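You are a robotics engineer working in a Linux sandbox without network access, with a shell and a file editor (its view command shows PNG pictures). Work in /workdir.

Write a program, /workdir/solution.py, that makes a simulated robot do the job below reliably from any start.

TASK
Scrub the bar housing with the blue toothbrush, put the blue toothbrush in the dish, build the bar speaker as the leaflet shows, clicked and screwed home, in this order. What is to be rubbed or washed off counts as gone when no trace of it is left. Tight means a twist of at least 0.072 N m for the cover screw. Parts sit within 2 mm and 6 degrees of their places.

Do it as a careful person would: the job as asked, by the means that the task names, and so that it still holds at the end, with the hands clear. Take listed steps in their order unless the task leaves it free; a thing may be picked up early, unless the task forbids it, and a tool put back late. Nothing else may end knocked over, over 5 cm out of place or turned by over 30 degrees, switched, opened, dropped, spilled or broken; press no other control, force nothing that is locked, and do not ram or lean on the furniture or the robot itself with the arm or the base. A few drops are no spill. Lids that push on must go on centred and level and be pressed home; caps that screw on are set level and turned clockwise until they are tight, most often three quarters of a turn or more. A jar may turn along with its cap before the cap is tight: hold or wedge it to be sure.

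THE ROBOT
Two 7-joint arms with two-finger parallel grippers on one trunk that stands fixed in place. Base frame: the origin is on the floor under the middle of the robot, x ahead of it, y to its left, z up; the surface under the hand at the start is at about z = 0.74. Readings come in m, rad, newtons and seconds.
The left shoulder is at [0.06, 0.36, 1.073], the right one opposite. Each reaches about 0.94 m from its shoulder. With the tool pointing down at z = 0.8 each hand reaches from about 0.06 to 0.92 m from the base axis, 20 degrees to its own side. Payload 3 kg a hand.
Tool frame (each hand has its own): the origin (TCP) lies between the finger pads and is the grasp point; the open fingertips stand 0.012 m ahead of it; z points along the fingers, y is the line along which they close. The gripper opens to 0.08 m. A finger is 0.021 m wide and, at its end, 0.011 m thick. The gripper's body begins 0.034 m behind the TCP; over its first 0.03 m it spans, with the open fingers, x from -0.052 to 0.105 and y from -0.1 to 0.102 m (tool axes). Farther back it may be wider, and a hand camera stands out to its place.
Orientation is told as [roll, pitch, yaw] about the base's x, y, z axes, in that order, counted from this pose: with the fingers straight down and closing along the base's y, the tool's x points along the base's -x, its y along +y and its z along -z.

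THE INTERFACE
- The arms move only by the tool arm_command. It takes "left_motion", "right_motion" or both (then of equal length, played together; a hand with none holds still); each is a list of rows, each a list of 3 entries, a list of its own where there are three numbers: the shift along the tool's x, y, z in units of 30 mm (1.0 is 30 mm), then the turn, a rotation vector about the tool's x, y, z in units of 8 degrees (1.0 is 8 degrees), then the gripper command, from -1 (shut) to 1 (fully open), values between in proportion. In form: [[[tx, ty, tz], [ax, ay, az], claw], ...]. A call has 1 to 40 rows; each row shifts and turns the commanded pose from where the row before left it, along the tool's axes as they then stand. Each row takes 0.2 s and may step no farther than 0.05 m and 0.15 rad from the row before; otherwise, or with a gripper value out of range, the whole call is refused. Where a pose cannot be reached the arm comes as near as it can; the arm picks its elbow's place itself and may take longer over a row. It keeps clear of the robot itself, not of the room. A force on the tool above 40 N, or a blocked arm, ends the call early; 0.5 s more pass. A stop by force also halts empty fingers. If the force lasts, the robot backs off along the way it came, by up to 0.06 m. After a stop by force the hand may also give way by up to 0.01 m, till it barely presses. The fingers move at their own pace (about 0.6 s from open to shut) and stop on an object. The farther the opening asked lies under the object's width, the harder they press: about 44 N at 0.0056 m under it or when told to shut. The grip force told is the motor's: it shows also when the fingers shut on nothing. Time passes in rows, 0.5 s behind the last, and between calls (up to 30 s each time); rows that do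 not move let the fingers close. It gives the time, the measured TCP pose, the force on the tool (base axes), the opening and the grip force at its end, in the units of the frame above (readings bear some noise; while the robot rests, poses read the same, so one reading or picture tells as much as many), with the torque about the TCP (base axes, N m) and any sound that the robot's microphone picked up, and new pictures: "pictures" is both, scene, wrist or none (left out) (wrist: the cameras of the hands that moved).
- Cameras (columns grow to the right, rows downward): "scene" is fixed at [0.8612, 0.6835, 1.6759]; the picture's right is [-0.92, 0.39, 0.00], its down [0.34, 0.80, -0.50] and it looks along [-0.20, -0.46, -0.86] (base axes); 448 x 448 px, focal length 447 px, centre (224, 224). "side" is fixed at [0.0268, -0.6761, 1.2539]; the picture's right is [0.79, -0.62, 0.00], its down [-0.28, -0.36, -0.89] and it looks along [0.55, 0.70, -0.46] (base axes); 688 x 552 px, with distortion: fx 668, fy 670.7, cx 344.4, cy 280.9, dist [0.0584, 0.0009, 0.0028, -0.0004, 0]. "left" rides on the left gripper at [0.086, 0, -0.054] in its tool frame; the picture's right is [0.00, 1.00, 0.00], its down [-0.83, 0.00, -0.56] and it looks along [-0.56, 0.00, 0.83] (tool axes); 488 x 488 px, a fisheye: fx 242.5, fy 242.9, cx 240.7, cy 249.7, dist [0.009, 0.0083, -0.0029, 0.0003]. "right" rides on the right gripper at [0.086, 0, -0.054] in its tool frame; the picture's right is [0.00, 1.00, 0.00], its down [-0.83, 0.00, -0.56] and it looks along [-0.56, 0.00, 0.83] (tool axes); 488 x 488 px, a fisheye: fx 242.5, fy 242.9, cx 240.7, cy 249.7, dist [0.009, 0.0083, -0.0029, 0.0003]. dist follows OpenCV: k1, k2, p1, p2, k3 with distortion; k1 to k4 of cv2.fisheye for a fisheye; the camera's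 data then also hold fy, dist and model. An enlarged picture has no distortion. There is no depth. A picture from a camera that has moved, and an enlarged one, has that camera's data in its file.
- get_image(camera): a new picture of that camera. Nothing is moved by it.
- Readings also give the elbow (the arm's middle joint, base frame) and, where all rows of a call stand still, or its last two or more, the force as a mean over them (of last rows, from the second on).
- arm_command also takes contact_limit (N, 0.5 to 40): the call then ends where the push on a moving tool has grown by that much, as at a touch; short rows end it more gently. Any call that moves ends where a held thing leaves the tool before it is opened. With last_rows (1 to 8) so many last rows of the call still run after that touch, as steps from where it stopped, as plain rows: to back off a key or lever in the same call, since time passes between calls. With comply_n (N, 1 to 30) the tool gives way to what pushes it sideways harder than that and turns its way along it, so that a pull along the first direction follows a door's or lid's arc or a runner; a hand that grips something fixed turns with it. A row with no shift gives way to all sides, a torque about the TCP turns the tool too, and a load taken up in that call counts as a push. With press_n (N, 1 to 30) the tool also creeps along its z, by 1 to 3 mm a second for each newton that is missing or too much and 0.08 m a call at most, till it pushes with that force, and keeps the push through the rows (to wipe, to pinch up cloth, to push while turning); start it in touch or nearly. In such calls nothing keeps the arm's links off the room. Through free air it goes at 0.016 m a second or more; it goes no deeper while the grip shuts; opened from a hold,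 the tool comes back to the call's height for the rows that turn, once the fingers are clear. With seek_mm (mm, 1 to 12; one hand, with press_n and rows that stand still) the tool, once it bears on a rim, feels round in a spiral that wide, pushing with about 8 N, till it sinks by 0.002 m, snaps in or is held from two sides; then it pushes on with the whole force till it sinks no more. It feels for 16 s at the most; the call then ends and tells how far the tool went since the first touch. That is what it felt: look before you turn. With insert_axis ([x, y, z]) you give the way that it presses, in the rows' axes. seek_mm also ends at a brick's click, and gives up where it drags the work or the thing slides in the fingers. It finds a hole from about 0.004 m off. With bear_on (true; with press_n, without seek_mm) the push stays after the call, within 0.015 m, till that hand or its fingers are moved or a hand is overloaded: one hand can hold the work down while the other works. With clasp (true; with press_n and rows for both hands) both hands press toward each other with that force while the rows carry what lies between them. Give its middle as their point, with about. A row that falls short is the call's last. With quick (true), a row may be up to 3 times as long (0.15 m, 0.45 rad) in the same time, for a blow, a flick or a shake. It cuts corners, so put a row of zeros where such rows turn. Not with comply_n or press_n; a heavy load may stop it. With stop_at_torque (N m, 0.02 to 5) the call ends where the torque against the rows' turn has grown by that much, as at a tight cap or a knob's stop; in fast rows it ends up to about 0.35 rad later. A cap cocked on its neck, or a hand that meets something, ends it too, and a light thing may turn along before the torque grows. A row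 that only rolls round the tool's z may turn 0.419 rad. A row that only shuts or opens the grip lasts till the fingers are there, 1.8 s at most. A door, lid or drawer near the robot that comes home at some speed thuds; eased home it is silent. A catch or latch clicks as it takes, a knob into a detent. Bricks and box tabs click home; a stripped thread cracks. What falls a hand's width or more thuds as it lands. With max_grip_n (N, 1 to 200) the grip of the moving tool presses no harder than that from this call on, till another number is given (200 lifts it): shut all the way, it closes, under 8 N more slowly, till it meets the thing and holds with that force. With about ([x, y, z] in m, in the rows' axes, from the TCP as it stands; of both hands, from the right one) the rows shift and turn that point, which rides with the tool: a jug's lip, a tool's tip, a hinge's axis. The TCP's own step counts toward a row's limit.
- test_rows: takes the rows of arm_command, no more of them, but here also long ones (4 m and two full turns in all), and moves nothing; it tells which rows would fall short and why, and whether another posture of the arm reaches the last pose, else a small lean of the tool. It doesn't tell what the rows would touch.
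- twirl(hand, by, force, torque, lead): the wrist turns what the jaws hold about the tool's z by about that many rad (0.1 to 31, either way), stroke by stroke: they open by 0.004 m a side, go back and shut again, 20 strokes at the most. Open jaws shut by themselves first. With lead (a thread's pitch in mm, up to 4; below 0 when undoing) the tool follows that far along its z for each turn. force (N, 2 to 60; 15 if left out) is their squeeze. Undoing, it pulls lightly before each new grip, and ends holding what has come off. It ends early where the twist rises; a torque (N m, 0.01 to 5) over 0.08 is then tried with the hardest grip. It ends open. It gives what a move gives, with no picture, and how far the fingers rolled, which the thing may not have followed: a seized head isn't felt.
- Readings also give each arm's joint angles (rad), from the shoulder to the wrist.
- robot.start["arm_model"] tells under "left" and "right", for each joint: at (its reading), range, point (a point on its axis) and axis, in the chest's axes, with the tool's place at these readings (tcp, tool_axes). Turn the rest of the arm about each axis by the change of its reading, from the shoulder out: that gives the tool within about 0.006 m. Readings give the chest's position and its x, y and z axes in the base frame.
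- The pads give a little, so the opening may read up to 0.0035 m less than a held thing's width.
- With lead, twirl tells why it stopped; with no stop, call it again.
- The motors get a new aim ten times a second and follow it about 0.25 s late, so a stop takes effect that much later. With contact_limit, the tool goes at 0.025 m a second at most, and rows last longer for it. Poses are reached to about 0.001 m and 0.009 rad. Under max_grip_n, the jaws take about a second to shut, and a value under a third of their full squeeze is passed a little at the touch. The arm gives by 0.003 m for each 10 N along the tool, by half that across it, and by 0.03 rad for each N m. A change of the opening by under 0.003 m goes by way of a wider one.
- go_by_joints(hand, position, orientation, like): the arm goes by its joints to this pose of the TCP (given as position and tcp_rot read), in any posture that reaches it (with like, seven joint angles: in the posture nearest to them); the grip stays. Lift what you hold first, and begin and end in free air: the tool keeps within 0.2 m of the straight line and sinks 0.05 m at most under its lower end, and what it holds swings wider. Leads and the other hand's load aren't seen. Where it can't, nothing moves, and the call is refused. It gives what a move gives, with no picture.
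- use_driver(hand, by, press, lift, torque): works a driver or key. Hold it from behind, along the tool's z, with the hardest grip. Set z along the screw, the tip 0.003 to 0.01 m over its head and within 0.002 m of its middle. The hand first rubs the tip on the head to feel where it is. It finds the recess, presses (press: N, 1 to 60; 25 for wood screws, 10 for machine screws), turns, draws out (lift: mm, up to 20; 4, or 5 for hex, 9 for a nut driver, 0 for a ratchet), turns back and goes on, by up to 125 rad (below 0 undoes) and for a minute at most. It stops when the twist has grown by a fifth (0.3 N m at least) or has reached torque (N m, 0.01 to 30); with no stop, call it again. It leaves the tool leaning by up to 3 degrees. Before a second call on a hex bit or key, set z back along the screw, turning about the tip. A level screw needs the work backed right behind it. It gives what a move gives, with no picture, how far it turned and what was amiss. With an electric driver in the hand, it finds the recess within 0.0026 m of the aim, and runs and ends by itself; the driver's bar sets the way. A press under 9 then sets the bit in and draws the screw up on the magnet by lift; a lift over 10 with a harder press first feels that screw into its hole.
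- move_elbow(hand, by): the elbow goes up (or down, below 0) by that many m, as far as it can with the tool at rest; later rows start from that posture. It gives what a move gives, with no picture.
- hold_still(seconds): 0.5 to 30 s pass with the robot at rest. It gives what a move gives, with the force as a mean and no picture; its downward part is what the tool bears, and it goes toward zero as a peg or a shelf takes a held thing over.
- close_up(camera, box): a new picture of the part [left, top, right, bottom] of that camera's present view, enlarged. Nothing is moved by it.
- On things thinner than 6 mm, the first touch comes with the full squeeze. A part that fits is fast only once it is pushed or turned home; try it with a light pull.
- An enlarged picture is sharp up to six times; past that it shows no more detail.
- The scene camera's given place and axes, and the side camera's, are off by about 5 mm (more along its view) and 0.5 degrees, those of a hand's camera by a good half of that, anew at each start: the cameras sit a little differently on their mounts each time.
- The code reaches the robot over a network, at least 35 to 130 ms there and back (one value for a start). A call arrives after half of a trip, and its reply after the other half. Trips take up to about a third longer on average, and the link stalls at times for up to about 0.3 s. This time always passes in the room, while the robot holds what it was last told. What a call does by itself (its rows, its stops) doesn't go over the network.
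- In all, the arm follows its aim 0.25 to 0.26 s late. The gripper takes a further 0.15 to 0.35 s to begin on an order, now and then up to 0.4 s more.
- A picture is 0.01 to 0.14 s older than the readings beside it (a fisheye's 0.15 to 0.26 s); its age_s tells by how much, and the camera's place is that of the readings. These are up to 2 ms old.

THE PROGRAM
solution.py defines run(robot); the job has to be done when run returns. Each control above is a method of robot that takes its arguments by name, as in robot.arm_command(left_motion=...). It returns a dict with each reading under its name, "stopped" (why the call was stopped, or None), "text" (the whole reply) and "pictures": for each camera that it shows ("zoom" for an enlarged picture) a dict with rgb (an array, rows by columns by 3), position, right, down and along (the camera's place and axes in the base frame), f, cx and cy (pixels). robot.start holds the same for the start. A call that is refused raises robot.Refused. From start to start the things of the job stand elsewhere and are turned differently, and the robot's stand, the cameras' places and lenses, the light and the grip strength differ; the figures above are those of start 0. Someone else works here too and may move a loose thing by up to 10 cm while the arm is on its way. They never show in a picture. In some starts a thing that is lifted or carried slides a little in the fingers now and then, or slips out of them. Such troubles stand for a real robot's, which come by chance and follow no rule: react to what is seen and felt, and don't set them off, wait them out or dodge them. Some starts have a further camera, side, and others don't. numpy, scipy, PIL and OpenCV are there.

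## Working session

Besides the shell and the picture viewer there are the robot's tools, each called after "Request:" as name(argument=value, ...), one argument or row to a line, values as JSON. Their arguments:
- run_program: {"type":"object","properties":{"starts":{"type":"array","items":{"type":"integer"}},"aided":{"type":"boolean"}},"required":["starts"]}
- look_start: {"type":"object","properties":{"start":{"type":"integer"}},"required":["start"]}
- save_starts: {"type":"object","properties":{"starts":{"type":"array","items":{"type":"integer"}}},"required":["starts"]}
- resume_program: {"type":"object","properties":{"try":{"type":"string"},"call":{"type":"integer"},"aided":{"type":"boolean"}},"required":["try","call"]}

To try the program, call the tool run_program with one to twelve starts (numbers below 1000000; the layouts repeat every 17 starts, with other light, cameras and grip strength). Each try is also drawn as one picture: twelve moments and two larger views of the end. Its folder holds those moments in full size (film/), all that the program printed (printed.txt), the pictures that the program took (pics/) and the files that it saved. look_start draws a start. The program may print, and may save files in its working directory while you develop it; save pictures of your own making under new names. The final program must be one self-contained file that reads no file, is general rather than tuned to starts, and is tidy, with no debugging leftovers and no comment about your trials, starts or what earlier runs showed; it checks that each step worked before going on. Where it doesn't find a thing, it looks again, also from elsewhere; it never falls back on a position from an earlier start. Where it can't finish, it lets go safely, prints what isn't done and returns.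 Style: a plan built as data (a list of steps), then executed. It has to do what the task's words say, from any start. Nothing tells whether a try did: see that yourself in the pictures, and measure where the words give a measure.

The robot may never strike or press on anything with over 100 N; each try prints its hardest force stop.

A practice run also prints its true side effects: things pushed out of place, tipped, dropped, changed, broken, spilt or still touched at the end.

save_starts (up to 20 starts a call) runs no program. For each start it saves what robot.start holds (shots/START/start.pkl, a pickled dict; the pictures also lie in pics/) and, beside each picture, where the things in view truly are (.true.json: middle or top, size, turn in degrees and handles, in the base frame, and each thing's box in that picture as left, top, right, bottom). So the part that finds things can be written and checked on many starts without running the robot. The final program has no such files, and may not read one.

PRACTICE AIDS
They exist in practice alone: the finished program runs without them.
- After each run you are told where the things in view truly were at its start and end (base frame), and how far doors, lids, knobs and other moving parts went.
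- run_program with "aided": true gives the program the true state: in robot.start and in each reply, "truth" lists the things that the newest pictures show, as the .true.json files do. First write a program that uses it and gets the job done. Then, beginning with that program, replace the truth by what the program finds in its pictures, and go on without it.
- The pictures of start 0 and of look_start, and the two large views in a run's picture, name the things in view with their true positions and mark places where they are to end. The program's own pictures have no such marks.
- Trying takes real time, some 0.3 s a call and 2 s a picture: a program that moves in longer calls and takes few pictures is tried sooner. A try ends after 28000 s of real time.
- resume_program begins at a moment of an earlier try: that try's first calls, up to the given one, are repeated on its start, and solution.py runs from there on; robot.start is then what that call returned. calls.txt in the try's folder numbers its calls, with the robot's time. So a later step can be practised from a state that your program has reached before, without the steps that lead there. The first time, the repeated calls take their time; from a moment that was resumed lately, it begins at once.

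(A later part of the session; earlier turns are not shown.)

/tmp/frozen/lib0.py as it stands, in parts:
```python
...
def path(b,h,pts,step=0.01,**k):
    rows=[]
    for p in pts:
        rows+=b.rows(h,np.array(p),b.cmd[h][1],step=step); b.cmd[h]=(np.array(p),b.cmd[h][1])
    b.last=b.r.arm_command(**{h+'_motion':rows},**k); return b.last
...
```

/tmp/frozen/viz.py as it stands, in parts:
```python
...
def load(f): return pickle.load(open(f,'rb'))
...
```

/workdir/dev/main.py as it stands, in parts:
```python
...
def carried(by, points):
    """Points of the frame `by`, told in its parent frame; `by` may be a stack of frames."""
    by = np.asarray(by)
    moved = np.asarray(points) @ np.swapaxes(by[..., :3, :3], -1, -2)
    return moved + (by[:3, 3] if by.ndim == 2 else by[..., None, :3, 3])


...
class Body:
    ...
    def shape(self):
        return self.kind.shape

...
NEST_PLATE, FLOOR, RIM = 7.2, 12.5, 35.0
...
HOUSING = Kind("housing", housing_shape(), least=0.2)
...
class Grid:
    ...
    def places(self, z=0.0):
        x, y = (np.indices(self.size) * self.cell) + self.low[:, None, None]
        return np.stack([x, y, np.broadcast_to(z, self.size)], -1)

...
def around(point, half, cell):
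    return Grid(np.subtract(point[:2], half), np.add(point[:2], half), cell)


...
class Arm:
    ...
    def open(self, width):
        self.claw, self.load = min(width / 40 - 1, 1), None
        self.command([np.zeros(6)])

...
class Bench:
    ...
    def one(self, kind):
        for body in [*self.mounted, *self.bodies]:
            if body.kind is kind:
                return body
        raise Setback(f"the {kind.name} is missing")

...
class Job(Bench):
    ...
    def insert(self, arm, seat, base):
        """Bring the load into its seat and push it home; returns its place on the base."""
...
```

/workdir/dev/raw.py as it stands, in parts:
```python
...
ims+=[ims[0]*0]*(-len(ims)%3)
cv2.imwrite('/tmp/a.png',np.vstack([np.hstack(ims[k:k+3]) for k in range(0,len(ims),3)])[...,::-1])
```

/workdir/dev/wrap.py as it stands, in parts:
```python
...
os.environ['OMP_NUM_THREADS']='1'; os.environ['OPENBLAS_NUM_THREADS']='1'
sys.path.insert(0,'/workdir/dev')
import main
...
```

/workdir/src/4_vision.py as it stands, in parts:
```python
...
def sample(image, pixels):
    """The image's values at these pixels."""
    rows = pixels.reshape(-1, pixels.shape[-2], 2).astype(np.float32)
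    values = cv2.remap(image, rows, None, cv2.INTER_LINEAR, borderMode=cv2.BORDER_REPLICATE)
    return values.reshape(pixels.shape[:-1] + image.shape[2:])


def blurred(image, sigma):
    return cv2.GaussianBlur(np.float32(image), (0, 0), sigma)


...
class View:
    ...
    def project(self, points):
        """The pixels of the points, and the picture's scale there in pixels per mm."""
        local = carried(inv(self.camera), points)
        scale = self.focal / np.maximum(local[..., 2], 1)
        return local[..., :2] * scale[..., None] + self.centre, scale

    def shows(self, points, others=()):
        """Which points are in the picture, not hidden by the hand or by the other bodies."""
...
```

View /workdir/runs/067_start24/film.png

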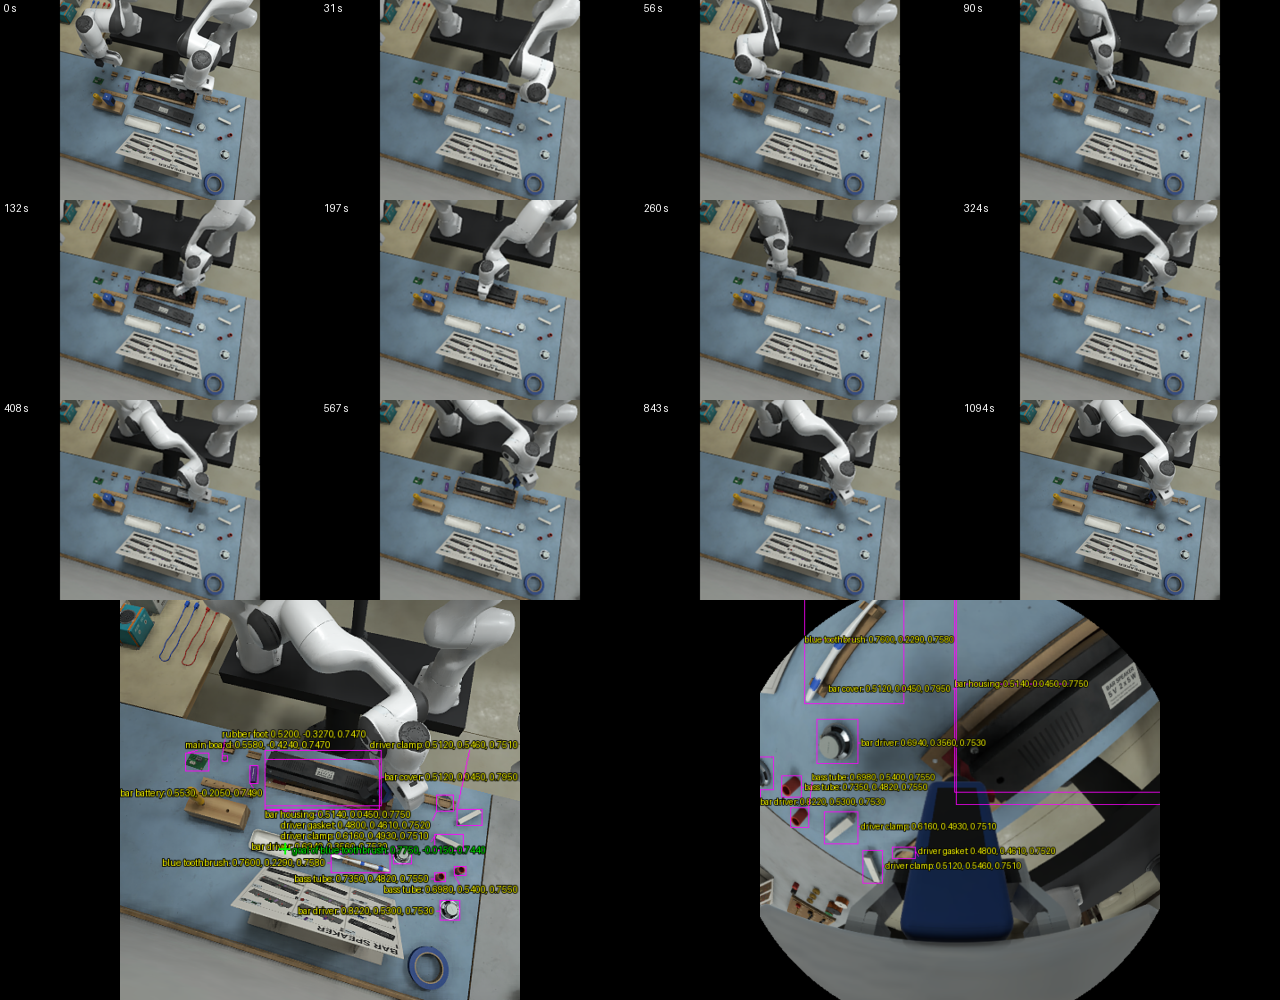

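```bash
cd /workdir; for r in "241 246" "257 262" "275 280" "291 296"; do set -- $r; awk -v a=$1 -v b=$2 '$1>=a && $1<=b' runs/067_start24/log.txt | grep " \. " | cut -c1-420; echo; done; grep -B1 -A3 "\. use" runs/050_start17/log.txt | grep " \. " | cut -c1-150
```

```text
 241  472 1062    . arm r 2 [ 474.2 -109.3  246.2] [ 0.2  0.2 90. ] F [ 0.5  0.3 -3.4] o41.9 q14,-4,17 
 242  473 1064    . arm r 2 [ 475.5 -109.   242.3] [ 0.2  0.2 90. ] F [ 0.2  0.4 -2.7] o41.9 q14,-4,17 
 243  504 1114    . use r 0 [ 473.3 -109.6  231.1] [-0.5  0.1 90.4] F [-0.6  0.4 -2.5] o41.9 q14,-3,17  stopped: the force on the tool passed its limit at 40 N (the readings are from after the stop); the commanded pose is now the measured one turned: 0.0
 244  505 1116    . arm r 1 [ 474.3 -109.7  247. ] [-0.4  0.1 90.4] F [-0.5  0.2 -2.6] o41.9 q14,-5,17 
 245  508 1120    . arm r 9 [ 474.9 -163.1  251.6] [ -0.1 -26.9  90.5] F [ 0.1  0.3 -3.4] o41.9 q16,-11,3 

 257  523 1152    . arm r 2 [476.4 253.  245.4] [  0.3   0.2 135.1] F [ 0.4 -0.1 -4.1] o41.9 q37,43,28 
 258  524 1153    . arm r 2 [476.4 253.3 241.7] [  0.3   0.2 135.1] F [-0.4 -0.2 -3.5] o41.9 q37,44,28 
 259  567 1232    . use r 0 [475.5 251.4 226.3] [  0.6   0.2 135.1] F [ 0.3 -0.3 -2.3] o41.9 q37,44,27  stopped: the force on the tool passed its limit at 40 N (the readings are from after the stop); the commanded pose is now the measured one turned: 0.0
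 260  568 1234    . arm r 1 [475.8 252.4 242. ] [  0.6   0.2 135.2] F [ 1.  -0.1 -3.9] o41.9 q37,44,28 
 261  570 1237    . arm r 2 [474.1 251.7 292.7] [  0.7   0.2 135.2] F [-0.4  0.7 -3.6] o41.9 q38,41,28 
 262  571 1238    . go_ r 0 [473.7 252.7 292.9] [  0.7   0.5 135.2] F [ 0.7  0.4 -3.3] o41.9 q51,39,8 

 275  590 1269    . arm r 2 [ 553.2 -114.6  243.8] [ 0.4 -0.4 90.3] F [-0.4  0.1 -2.4] o41.9 q35,7,-9 
 276  591 1270    . arm r 2 [ 553.9 -113.7  237.1] [ 0.4 -0.4 90.3] F [ 0.2  0.6 -3.7] o41.9 q35,7,-9 
 277  621 1307    . use r 0 [ 550.6 -114.3  225.2] [-0.4 -0.7 90.4] F [ 0.   0.  -3.8] o41.9 q34,8,-8  stopped: the force on the tool passed its limit at 40 N (the readings are from after the stop); the commanded pose is now the measured one turned: 0.0
 278  622 1309    . arm r 1 [ 549.6 -115.2  240.2] [-0.4 -0.9 90.4] F [-0.3  0.7 -4.8] o41.9 q34,6,-8 
 279  624 1313    . arm r 9 [ 551.8 -166.1  252.7] [  0.1 -27.   90.2] F [ 0.   0.1 -2.9] o41.9 q27,1,-12 

 291  640 1336    . arm r 2 [554.7 248.7 240.6] [-0.1  0.  90.3] F [-0.1 -0.7 -3.7] o41.9 q50,54,1 
 292  641 1338    . arm r 2 [555.4 250.1 237.6] [-0.1 -0.1 90.3] F [ 0.3 -0.6 -3.1] o41.9 q50,54,1 
 293  673 1381    . use r 0 [553.6 245.9 225.7] [-0.3 -0.9 90.4] F [ 0.  -0.3 -4.3] o41.9 q50,52,2  turned: 0.0 stopped: the bit climbs out: the screw is home, or wants a harder push
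 294  674 1383    . arm r 1 [553.9 246.  240.5] [-0.4 -0.9 90.4] F [ 0.   0.7 -3.6] o41.9 q50,51,2 
 295  676 1388    . arm r 9 [554.7 192.2 252.3] [ -0.1 -27.1  90.7] F [ 0.2 -0.3 -4. ] o41.9 q34,31,14 

 829 1716 2571    . arm r 2 [ 476.3 -111.   243. ] [  0.    0.2 104.8] F [ 1.1 -0.4 -2.7] o41.9 q3,-4,28 
 830 1745 2622    . use r 0 [ 473.2 -110.9  229.9] [ -0.7   0.1 104.9] F [ 0.2 -0.1 -4.8] o42.1 q4,-4,28  turned: 0.0 stopped: the bit climbs out: the
 831 1746 2624    . arm r 1 [ 473.  -110.4  245.9] [ -0.6   0.2 104.9] F [ 0.6 -0.4 -3.8] o42.1 q4,-5,27 
 832 1748 2628    . arm r 9 [ 492.4 -162.3  247.3] [  0.  -26.8 104.8] F [-0.2 -0.2 -3. ] o41.6 q3,-5,14 
 843 1765 2657    . arm r 2 [477.7 249.8 242.7] [ -0.4   0.5 164.3] F [-0.1  0.1 -3.1] o41.6 q32,45,35 
 844 1793 2720    . use r 0 [475.2 249.3 231. ] [ -0.8   0.7 164.9] F [-0.9  0.1 -2.8] o41.7 q32,44,35  stopped: the force on the tool passed its limi
 845 1794 2721    . arm r 1 [475.3 249.1 246.3] [ -0.8   0.7 164.8] F [-0.6  0.1 -3.1] o41.7 q32,44,35 
 846 1796 2723    . arm r 9 [526.8 222.6 246.4] [ -0.2 -27.  149.8] F [ 0.4  0.9 -3. ] o41.7 q21,54,41 
 857 1813 2749    . arm r 2 [ 551.9 -112.6  243. ] [ -0.2   0.5 118.8] F [-0.1 -0.8 -2.6] o41.7 q3,7,24 
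 858 1844 2814    . use r 0 [ 548.6 -112.   230.8] [ -1.    0.6 119.4] F [-0.1 -0.1 -3.5] o41.7 q3,7,24  turned: 0.0 stopped: the bit climbs out: the 
 859 1845 2815    . arm r 1 [ 548.1 -111.3  245.7] [ -1.    0.6 119.4] F [ 0.   0.1 -3.4] o41.8 q3,6,24 
 860 1848 2818    . arm r 8 [ 579.1 -158.4  247.2] [ -0.1 -26.8 119.5] F [ 0.  -0.3 -4. ] o41.8 q-6,12,21 
 871 1864 2844    . arm r 2 [554.5 248.5 242.8] [ -0.3   0.7 163.8] F [ 0.9  0.3 -2.8] o41.8 q36,56,31 
 872 1890 2892    . use r 0 [552.8 248.5 231.1] [ -0.6   0.7 164.3] F [ 0.5 -0.1 -2.3] o41.8 q35,56,31  stopped: the force on the tool passed its limi
 873 1891 2894    . arm r 1 [552.7 249.  245.2] [ -0.6   0.7 164.4] F [ 0.2 -0.2 -2.9] o41.8 q36,56,31 
 874 1895 2898    . arm r 16 [582.4 202.8 247.5] [ -0.1 -27.  119.6] F [-0.3  0.4 -2.3] o41.8 q17,48,38 
```

```bash
cd /workdir; grep -v "hol r\|hol l\| \. arm . 1 " runs/067_start23/log.txt | awk '/STEP 1 /{f=1} f' | cut -c1-230 | awk '$1<=145' | grep -v " \. arm" ; awk '$1>=132 && $1<=141' runs/067_start23/log.txt | cut -c1-300; for s in 20 45; do grep "dirt" runs/067_start$s/log.txt; done; grep -h " dirt " runs/05*/log.txt runs/04*/log.txt| cut -c15-100 | head -50
```

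```text
  64  136  656 STEP 1 find the dirt
  64  136  664   dirt 1800 [-40.  -99.   12.7] [40.  92.  12.7]
  64  136  664 STEP 2 scrub the housing
  67  171  687   pic v022 left
  67  171  691   search toothbrush | [660.  228.7   9.4   0.1   0.    0. ] e0.85 c0.95 q0.76 v022
  67  171  692   grasp toothbrush left [  0.   31.1  14.9   0.  -12.  -90. ] open 22 cost 5.2
  71  180  699   pic v023 left
  71  180  700   fit toothbrush [660.  228.8   9.9   0.4  -0.    0. ] d [ 0.   0.1  0.6  0.3 -0.  -0. ] e0.80 c0.94 o0.93 n1420  v022 v023
  79  195  719   pic v024 left
  79  195  720   fit toothbrush [463.9   9.2 122.5  56.9  -0.3 -89.4] d [-0.1 -0.1 -0.  -0.3  0.2  0.3] e0.69 c0.68 o1.00 n540  v024
  87  228  762    . go_ l 0 [471.7   7.9 194.8] [ -0.5  45.  179.6] F [-0.5  0.3  0.7] o12.4 q48,6,-5 
  91  232  767   pic v025 left
  91  232  767   fit toothbrush [463.3  26.9 122.8  55.2  -0.1 -90. ] d [-1.3 -0.   0.3 -0.1  2.3  0.2] e0.68 c0.69 o1.00 n585  v025
 101  266  816   pic v026 left
 101  266  817   fit toothbrush [463.6   8.7 122.7  55.7  -0.  -89.8] d [-0.8 -0.   0.2 -0.   1.4  0.2] e0.70 c0.71 o1.00 n540  v026
 111  299  864   pic v027 left
 111  299  865   fit toothbrush [463.3  27.7 122.7  55.2   1.  -90. ] d [-1.   0.4  0.3  0.6  1.9 -0.3] e0.71 c0.62 o1.00 n495  v027
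 119  337  910    . go_ l 0 [507.8 612.5 313.5] [0.1 0.1 0.3] F [-0.3 -0.1 -0.8] o12.0 q-14,-5,-15 
 122  343  919   pic v028 right
 125  349  926   pic v029 right
 125  349  926   fit housing [413.6  69.9  -0.   -0.   -0.   -0.1] d [-1.3  0.   0.   0.   0.  -0.1] e0.61 c0.87 o1.00 n9623  v028 v029
 125  349  927   dirt 827 [ -40.  -166.    12.7] [40.  41.  12.7]
 125  349  927 SETBACK some dirt is left
 127  357  936    . go_ r 0 [ 512.1 -612.3  313. ] [-0.1  0.   0.1] F [0.3 0.2 0. ] o79.9 q-20,-4,-9 
 131  366  948   pic v030 left
 131  366  948   fit toothbrush [464.5   7.8 122.5  59.1   0.1 -89.7] d [ 1.1 -0.2 -0.2  0.3 -1.9  0.2] e0.60 c0.56 o1.00 n510  v030
 139  400  984    . go_ l 0 [468.6  10.7 194.8] [   0.8   48.8 -179.6] F [-0.5 -1.  -0.8] o0.1 q73,7,-29  heard: thud stopped (left hand): the held thing left the tool; the commanded pose is now the measured one
 141  403  986 SETBACK the toothbrush slipped out of the fingers
 143  406  989    . go_ l 0 [467.1   9.4 165.5] [  0.8  48.8 180. ] F [0.6 0.9 0.2] o14.0 q47,10,-3 
 145  413  995    . go_ l 0 [511.4 612.3 312.5] [-0.1 -0.2 -0.1] F [ 0.7 -1.   0.7] o14.0 q-24,-4,-5 
 132  367  950    . arm l 2 [467.7   7.7 156.7] [   0.7   49.1 -179.8] F [ 0.4 -0.4 -0.5] o12.0 q-59,-51,100 
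 133  369  951    . arm l 5 conta=3 [467.2   9.1 131.2] [   0.7   49.2 -179.7] F [-0.2 -0.4  0.6] o12.0 q-61,-57,103 
 134  370  953    . arm l 11 conta=2 [467.1   9.4 130. ] [   0.7   49.1 -179.7] F [-0.4  0.7  1.1] o12.0 q-61,-57,103 TOUCH
 135  379  962    . arm l 40 [492.3   9.2 128.2] [   1.    48.9 -179.6] F [-0.3  0.5  1.5] o12.0 q-66,-58,105 
 136  388  971    . arm l 40 [442.5  10.6 127.7] [   1.    49.  -179.5] F [ 1.4 -0.2  3.7] o12.0 q-56,-57,102 
 137  394  979    . arm l 29 [468.   10.3 149.5] [   0.9   48.9 -179.7] F [-0.3  0.3 -1. ] o12.0 q-60,-53,101 
 138  395  980    . arm l 2 [468.4  10.4 194.4] [   0.9   48.9 -179.6] F [ 0.4 -0.5 -0.4] o12.0 q-55,-42,95 
 139  400  984    . go_ l 0 [468.6  10.7 194.8] [   0.8   48.8 -179.6] F [-0.5 -1.  -0.8] o0.1 q73,7,-29  heard: thud stopped (left hand): the held thing left the tool; the commanded pose is now the measured one
 140  402  985    . arm l 3 [467.1   9.2 165.4] [  0.8  48.8 180. ] F [-0.1 -0.1  1.2] o0.1 q72,11,-28 
 141  403  986    . arm l 1 [467.    9.3 165.4] [  0.8  48.8 180. ] F [-0.2  0.   0.7] o14.0 q72,11,-28 
 141  403  986 SETBACK the toothbrush slipped out of the fingers
  67  143  661 STEP 1 find the dirt
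  67  143  667   dirt 1273 [-28.  -72.   12.7] [ 28.  -37.   12.7]
 127  346  927   dirt 0
  67  146  656 STEP 1 find the dirt
  67  146  664   dirt 1294 [-29.  -72.   12.7] [ 27.  -36.   12.7]
 127  353  923   dirt 0
   dirt 1286 [-29.  -72.   12.7] [ 27.  -36.   12.7]
   dirt 0
   dirt 1333 [-29.  -72.   12.7] [ 28.  -36.   12.7]
   dirt 1293 [-28.  -72.   12.7] [ 28.  -36.   12.7]
   dirt 0
   dirt 1330 [-28.  -72.   12.7] [40.  86.  12.7]
   dirt 1331 [-29.  -72.   12.7] [ 27.  -36.   12.7]
   dirt 469 [-14.  -73.   12.7] [ 14.  -52.   12.7]
   dirt 449 [-14.  -73.   12.7] [ 14.  -52.   12.7]
   dirt 436 [-14.  -73.   12.7] [ 13.  -52.   12.7]
   dirt 431 [-14.  -73.   12.7] [ 13.  -52.   12.7]
 SETBACK some dirt is left
   dirt 1333 [-28.  -72.   12.7] [ 28.  -35.   12.7]
   dirt 455 [-14.  -73.   12.7] [ 14.  -52.   12.7]
   dirt 439 [-14.  -72.   12.7] [ 14.  -52.   12.7]
   dirt 0
   dirt 1317 [-29.  -72.   12.7] [ 27.  -36.   12.7]
   dirt 444 [-14.  -72.   12.7] [ 14.  -52.   12.7]
```

```bash
cd /workdir; sed -n 1,155p src/4_vision.py; cat > /tmp/d1.py <<'E'
import sys; sys.path.insert(0,'/workdir/dev')
import wrap; from wrap import *
ims=[]
for d,st,ns in [('067_start23','s01',None),('067_start23','s02',(28,29)),('067_start20','s01',None)]:
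    d='/workdir/runs/'+d
    job=pickle.load(open(d+'/%s.pkl'%st,'rb'))[0]
    H=job.one(HOUSING)
    vs=[pickle.load(open(f'{d}/v/v{n:03d}.pkl','rb')) for n in ns] if ns else H.views
    grid=around((0,0),(44,170),1); pts=carried(H.pose,grid.places(FLOOR+.2))
    for v in vs:
        sh=v.shows(pts.reshape(-1,3),job.bodies).reshape(pts.shape[:2])
        if sh.sum()<600: continue
        px=v.project(pts.reshape(-1,3))[0].reshape(*pts.shape[:2],2)
        rgb=sample(v.rgb.astype(np.float32),px); t=sample(blurred(v.tint,2),px); y=t[...,0]-t[...,1]; y=y-np.quantile(y[sh],.4)
        a=np.clip(rgb*2,0,255)*np.where(sh,1,.3)[...,None]; b=np.repeat(np.clip(128+y*400,0,255)[...,None],3,2)*sh[...,None]
        ims.append(np.vstack([a,b]).astype(np.uint8))
ims+=[ims[0]*0]*(-len(ims)%4)
cv2.imwrite('/tmp/a.png',np.vstack([np.hstack(ims[k:k+4]) for k in range(0,len(ims),4)])[...,::-1])
E
OMP_NUM_THREADS=1 python3 /tmp/d1.py
```

```text
# ---------------------------------------------------------------------------------------------------------------------
# Seeing

def sample(image, pixels):
    """The image's values at these pixels."""
    rows = pixels.reshape(-1, pixels.shape[-2], 2).astype(np.float32)
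    values = cv2.remap(image, rows, None, cv2.INTER_LINEAR, borderMode=cv2.BORDER_REPLICATE)
    return values.reshape(pixels.shape[:-1] + image.shape[2:])


def blurred(image, sigma):
    return cv2.GaussianBlur(np.float32(image), (0, 0), sigma)


def tints(rgb):
    """Red and blue against green, and brightness, as logarithms."""
    red, green, blue = np.moveaxis(np.log(rgb + 8), -1, 0)
    return np.stack([red - green, blue - green, (red + green + blue) / 3], -1)


def likeness(tint, colour):
    """How well tints, told against the mat's, suit a colour: from 0 to 1."""
    low, high = np.array(COLOURS[colour], np.float32).T
    beyond = np.maximum(np.maximum(low - tint, tint - high), 0) / np.float32([0.035, 0.035, 0.15])
    return np.exp(-beyond ** 2 @ np.ones(3, np.float32))


def mat_tint(rgb):
    """The tint of the bluish mat that fills much of this picture."""
    tint = tints(blurred(rgb, 1.5))[::3, ::3].reshape(-1, 3)
    tint = tint[tint[:, 2] > np.quantile(tint[:, 2], 0.3)]
    bluish = tint[:, 1] - tint[:, 0]
    middle = np.median(tint[bluish > np.quantile(bluish, 0.75)], 0)
    for _ in range(5):
        middle = np.median(tint[norm(tint[:, :2] - middle[:2], axis=1) < 0.05], 0)
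    return middle


@dataclass
class Eye:
    """A hand's camera: where it sits on the tool, and the tint that the table's mat has in its pictures."""
    mount: np.ndarray
    mat: np.ndarray = None


class View:
    """An enlarged picture, with the pose and the opening of the hand that took it."""

    def __init__(self, picture, eye, tool, opening):
        self.eye, self.tool, self.hand = eye, tool, hand_bodies(tool, opening)
        self.rgb = np.array(picture["rgb"], np.uint8)
        self.focal, self.centre = picture["f"], np.array([picture["cx"], picture["cy"]]) - 0.5
        self.size = np.array(self.rgb.shape[1::-1])

    @property
    def camera(self):
        return self.tool @ self.eye.mount

    @property
    def projection(self):
        (u, v), f = self.centre, self.focal
        return np.array([[f, 0, u, 0], [0, f, v, 0], [0, 0, 1, 0]]) @ inv(self.camera)

    def pixels(self, poses, points):
        """The pixels of a body's points, for each of many poses."""
        rows = (self.projection @ poses).swapaxes(0, 1).reshape(-1, 4).astype(np.float32)
        u, v, depth = (rows @ np.c_[points, np.ones(len(points))].T.astype(np.float32)).reshape(3, len(poses), -1)
        return np.stack([u / depth, v / depth], -1)

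    def project(self, points):
        """The pixels of the points, and the picture's scale there in pixels per mm."""
        local = carried(inv(self.camera), points)
        scale = self.focal / np.maximum(local[..., 2], 1)
        return local[..., :2] * scale[..., None] + self.centre, scale

    def shows(self, points, others=()):
        """Which points are in the picture, not hidden by the hand or by the other bodies."""
        pixels = self.project(points)[0]
        seen = ((pixels > 3) & (pixels < self.size - 4)).all(1)
        if seen.any():
            eye, bodies = self.camera[:3, 3], [*self.hand, *others]
            rays, offsets = unit(points[seen] - eye), np.array([body.middle for body in bodies]) - eye
            axis, sizes = rays.mean(0), np.array([body.shape.radius for body in bodies]) / norm(offsets, axis=1)
            aside = angle_between(offsets, axis) - np.where(sizes < 1, np.degrees(np.arcsin(np.minimum(sizes, 1))), 180)
            for k in np.flatnonzero(aside < angle_between(rays, axis).max()):
                seen[seen] = ~bodies[k].hides(points[seen], eye)
        return seen

    @property
    @lru_cache(4)
    def tint(self):
        return tints(blurred(self.rgb, 1.0)) - np.float32(self.eye.mat)

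    @property
    @lru_cache(8)
    def slopes(self):
        """Per pixel: the squared colour gradient, in units of a faint edge, as a vector of twice its angle."""
        smooth = blurred(self.rgb, 1.1)
        across, down = np.gradient(smooth, axis=1), np.gradient(smooth, axis=0)
        slopes = np.stack([(across ** 2 - down ** 2).sum(2), 2 * (across * down).sum(2)], -1)
        slopes /= blurred(smooth.mean(2), 2)[..., None] + 30
        return slopes / (12 * np.quantile(norm(slopes, axis=2), 0.35) + 0.03)

    @lru_cache(12)
    def edge_map(self, sigma):
        size = np.hypot(self.slopes[..., :1], self.slopes[..., 1:])
        return blurred(self.slopes / (size + 2 * np.sqrt(size) + 1e-6), sigma) * max(sigma / 2, 1)

    @lru_cache(26)
    def colour_map(self, colour):
        return likeness(self.tint, colour)

    def outline(self, body, others, spacing=5):
        """The body's edge samples that this view shows: points, directions, and lengths in pixels."""
        points, directions, left, right, lengths, crease, lot = body.shape.edges
        to_eye = carried(inv(body.pose), self.camera[:3, 3]) - points
        front, back = (to_eye * left).sum(1) > 0, (to_eye * right).sum(1) > 0
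        placed = carried(body.pose, points)
        pixels, scale = self.project(placed)
        lengths = lengths * scale * norm(np.cross(unit(to_eye), directions), axis=1)
        kept = np.flatnonzero(((front != back) | (front & crease)) & (lot < lengths / spacing))
        kept = kept[self.shows(placed[kept], [body, *others])]
        return points[kept], directions[kept], np.maximum(lengths[kept], spacing)

    def crossings(self, points, directions):
        """Pixels and scale of edge samples, and the direction across the edge in the picture."""
        pixels, scale = self.project(points)
        along = unit(self.project(points + 0.1 * directions)[0] - pixels)
        return pixels, scale, along[:, ::-1] * (1, -1)

    def nearest_edges(self, pixels, across, window):
        """The offset of the likeliest edge across each sample, in pixels, and its strength from 0 to 1."""
        steps = np.arange(-np.ceil(2.5 * window) - 1, np.ceil(2.5 * window) + 2)
        slopes = sample(self.slopes, pixels[:, None] + across[:, None] * steps[:, None])
        profile = np.sqrt(np.maximum((slopes * doubled(across)[:, None]).sum(-1), 0))
        before, here, after = profile[:, :-2], profile[:, 1:-1], profile[:, 2:]
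        strength = here ** 2 / (here ** 2 + here + 1) * ((here >= before) & (here >= after))
        offsets = steps[1:-1] + (after - before) / np.maximum(4 * here - 2 * before - 2 * after, 1e-6)
        best = np.arange(len(pixels)), (strength * np.exp(-(steps[1:-1] / window) ** 2 / 2)).argmax(1)
        return np.where(strength[best] > 0, offsets[best], 0), strength[best]

    def colour_match(self, body, poses, others):
        """Per pose, the summed likeness of the skin samples that this view shows; and how many those are."""
        points, normals, owner = body.shape.skin
        placed = carried(body.pose, points)
        facing = (unit(self.camera[:3, 3] - placed) * (normals @ body.pose[:3, :3].T)).sum(1)
        kept = np.flatnonzero(facing > np.maximum(2 * lots(len(points), 4)[:, 3], 0.2))
        kept = kept[self.shows(placed[kept], [body, *others])]
        colours = np.array([solid.colour or "" for solid in body.shape.solids])[owner[kept]]
        total = np.zeros(len(poses))
        for colour in set(colours) - {""}:
            total += sample(self.colour_map(colour), self.pixels(poses, points[kept[colours == colour]])).sum(1)
        return total, (colours != "").sum()
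```

View /tmp/a.png

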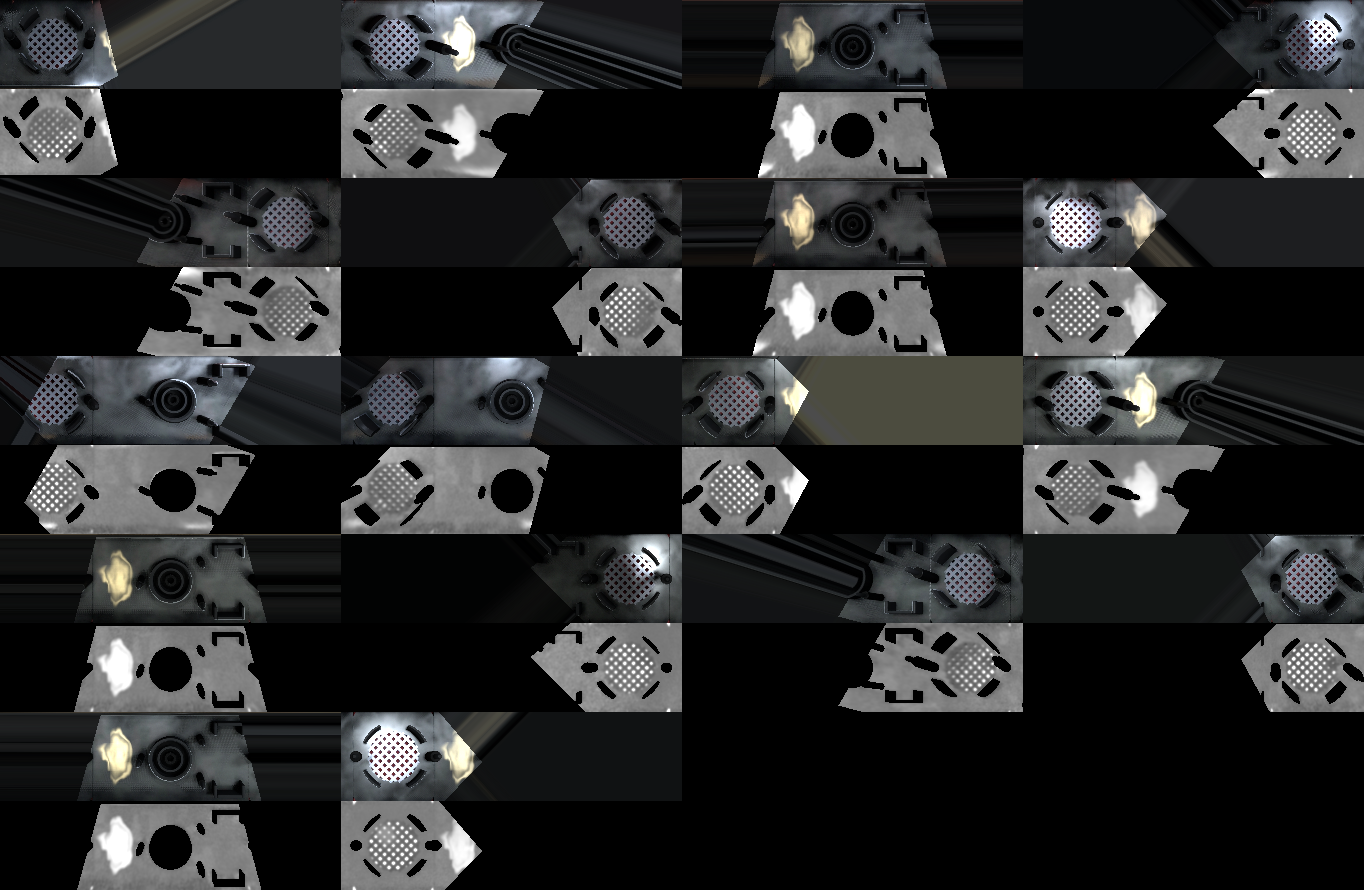

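```bash
cd /workdir; grep -l "slipped" runs/*/log.txt | tr '\n' ' '; echo; grep -B4 "slipped" runs/0[3-6]*/log.txt | grep "left the\|slipped" | cut -c1-200; echo; grep -v "hol r\|hol l" runs/067_start45/log.txt | awk '/STEP 3 /{f=1} f' | cut -c1-200 | head -50
```

```text
runs/045_start28/log.txt runs/050_start24/log.txt runs/067_start23/log.txt 
runs/045_start28/log.txt: 324  642 1076 SETBACK the rubber foot slipped out of the fingers
runs/050_start24/log.txt- 335  705 1219    . arm l 36 press=2 [435.2  13.2  92.4] [-7.7 82.4 -7.4] F [ 0.6 -0.7  0. ] o0.0 q17,63,16  stopped in row 17 (left hand): the held thing left the tool; the c
runs/050_start24/log.txt: 336  706 1220 SETBACK the toothbrush slipped out of the fingers
runs/067_start23/log.txt- 139  400  984    . go_ l 0 [468.6  10.7 194.8] [   0.8   48.8 -179.6] F [-0.5 -1.  -0.8] o0.1 q73,7,-29  heard: thud stopped (left hand): the held thing left the tool; the co
runs/067_start23/log.txt: 141  403  986 SETBACK the toothbrush slipped out of the fingers

 127  353  923 STEP 3 put the toothbrush in the dish
 128  361  930    . arm r 28 [819.7 -50.6 199.5] [ -0.1  23.8 165.3] F [-0.3 -0.3  0.5] o79.9 q15,51,14 
 130  363  933   pic v030 right
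 130  363  933   search dish | [874.6 -64.8  -0.    0.   -0.    0. ] e0.86 c0.99 q0.85 v030
 131  369  941    . arm r 22 [ 510.2 -613.2  312.7] [ 0.1  0.2 -0.1] F [-0.1 -1.7  0.4] o79.9 q-20,-4,-9 
 132  375  947    . arm l 21 [854.2 -19.6  76.6] [ 34.1  -5.9 -94. ] F [-0.2  0.8 -1.5] o11.8 q28,74,-4 
 133  377  950    . arm l 7 conta=6 [853.8 -20.6  57.2] [ 33.6  -5.9 -94. ] F [-2.   0.6  2.6] o11.8 q28,78,-3 TOUCH
 134  379  951    . arm l 1 [854.6 -20.9  71.4] [ 34.   -5.9 -94.1] F [-0.4  0.8 -0.1] o11.8 q28,75,-3 
 134  379  951 SETBACK the left hand met something on its way down
 135  384  958    . arm l 24 [506.5 611.3 309.5] [-0.1 -0.3  0. ] F [-0.2 -0.7 -0.3] o11.8 q-13,-5,-16 
 136  390  963    . arm r 22 [820.  -49.1 199.6] [  0.   23.6 164.9] F [-0.1  0.3  0.3] o79.9 q15,51,15 
 138  391  967   pic v031 right
 138  391  967   search dish | [874.8 -64.7  -0.    0.   -0.    0. ] e0.86 c0.99 q0.85 v031
 139  398  974    . arm r 22 [ 510.4 -613.   313. ] [ 0.2  0.  -0.1] F [-0.8  0.4  0.2] o79.9 q-21,-4,-8 
 140  403  978    . arm l 21 [857.3 -22.1  77.3] [ 34.4  -5.9 -93.8] F [-0.9  0.2 -0.6] o11.8 q27,75,-3 
 141  405  980    . arm l 7 conta=6 [856.5 -20.6  58. ] [ 34.   -5.8 -94. ] F [1.  0.3 2.4] o11.8 q27,79,-2 TOUCH
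 142  406  982    . arm l 1 [856.3 -20.9  72.1] [ 34.3  -5.9 -94. ] F [ 0.  -0.9 -0.7] o11.8 q27,76,-2 
 142  406  982 SETBACK the left hand met something on its way down
 143  412  987    . arm l 24 [507.7 612.8 309.7] [-0.2 -0.3  0.1] F [0.9 0.  0.2] o11.8 q-16,-5,-14 
 144  418  993    . arm r 26 [820.2 -80.  202.1] [  -0.2   24.2 -165.1] F [-0.2  0.  -0.5] o79.9 q6,46,19 
 146  420  996   pic v032 right
 146  420  997   search dish | [874.7 -65.   -0.   -0.   -0.    0. ] e0.87 c0.99 q0.86 v032
 147  427 1005    . arm r 26 [ 509.6 -612.2  310.9] [ 0.1 -0.2  0.1] F [ 0.3 -0.9  0. ] o79.9 q-23,-4,-7 
 148  432 1009    . arm l 21 [855.1 -22.1  76.7] [ 34.3  -5.9 -94.1] F [0.2 0.2 0.3] o11.8 q27,74,-1 
 149  434 1011    . arm l 7 conta=6 [854.8 -21.8  57.6] [ 33.9  -5.9 -94. ] F [ 1.3 -1.   2.7] o11.8 q26,78,-1 TOUCH
 150  435 1012    . arm l 1 [854.3 -22.2  70.4] [ 34.1  -6.  -94. ] F [-0.8 -0.5 -0.1] o11.8 q27,76,-1 
 150  435 1012 SETBACK the left hand met something on its way down
 151  441 1018    . arm l 24 [509.7 614.  308.9] [-0.1 -0.6  0. ] F [ 1.1 -0.3 -0.6] o11.8 q-17,-4,-12 
 152  446 1023    . arm r 22 [818.  -48.3 200.7] [ -0.1  24.1 165.3] F [0.9 0.  0. ] o79.9 q14,51,16 
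 154  448 1026   pic v033 right
 154  448 1027   search dish | [874.7 -65.1  -0.    0.   -0.    0. ] e0.86 c0.99 q0.85 v033
 155  455 1033    . arm r 22 [ 511.1 -613.8  312.4] [-0.1 -0.2  0.1] F [ 0.6 -0.7 -0.2] o79.9 q-23,-4,-7 
 156  460 1039    . arm l 21 [853.6 -21.7  79.7] [ 34.3  -6.  -94.2] F [-0.4  0.3 -0.4] o11.8 q26,74,-0 
 157  462 1041    . arm l 8 conta=6 [854.4 -21.6  57.2] [ 33.7  -5.9 -94.2] F [ 0.1 -0.3  2.3] o11.8 q26,78,0 TOUCH
 158  464 1042    . arm l 1 [854.3 -22.9  70.4] [ 34.4  -5.8 -94.2] F [-0.1 -0.1 -0.8] o11.8 q26,76,-1 
 158  464 1042 SETBACK the left hand met something on its way down
 159  470 1050    . arm l 24 [506.4 611.8 307.5] [ 0.  -0.6  0.1] F [-0.4 -0.3 -0.4] o11.8 q-19,-5,-10 
 160  476 1055    . arm r 26 [819.2 -79.3 199.8] [   0.1   23.9 -164.8] F [ 0.1 -0.3  0.7] o79.9 q6,47,20 
 162  478 1058   pic v034 right
 162  478 1059   search dish | [874.7 -64.9  -0.   -0.   -0.    0. ] e0.86 c0.99 q0.86 v034
 163  485 1068    . arm r 26 [ 510.  -612.6  313.5] [-0.1 -0.2  0.3] F [ 0.2 -0.3 -0.7] o79.9 q-24,-4,-5 
 164  490 1073    . arm l 21 [856.8 -21.1  79. ] [ 34.4  -6.1 -94.2] F [-0.6 -0.3 -1.6] o11.8 q25,75,2 
 165  492 1075    . arm l 8 conta=6 [855.5 -21.8  58.1] [ 34.1  -6.  -94.2] F [ 1.3 -0.3  2.9] o11.8 q25,78,2 TOUCH
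 166  493 1076    . arm l 1 [855.4 -21.1  72. ] [ 34.6  -5.9 -94.1] F [0.3 0.7 0. ] o11.8 q25,75,1 
 166  493 1076 SETBACK the left hand met something on its way down
 167  499 1082    . arm l 24 [505.  612.  309.5] [ 0.1 -0.3  0.3] F [0.3 1.  0.2] o11.8 q-22,-5,-7 
 168  504 1086    . arm r 22 [818.  -49.5 200.3] [  0.2  24.2 165.6] F [ 0.5 -0.2  1. ] o79.9 q14,51,17 
 170  506 1090   pic v035 right
 170  506 1091   search dish | [874.7 -65.   -0.   -0.   -0.    0. ] e0.87 c0.99 q0.86 v035
 171  512 1098    . arm r 22 [ 512.1 -613.5  313.1] [-0.1 -0.2  0.2] F [ 0.4  0.6 -0.6] o79.9 q-23,-4,-6 
```

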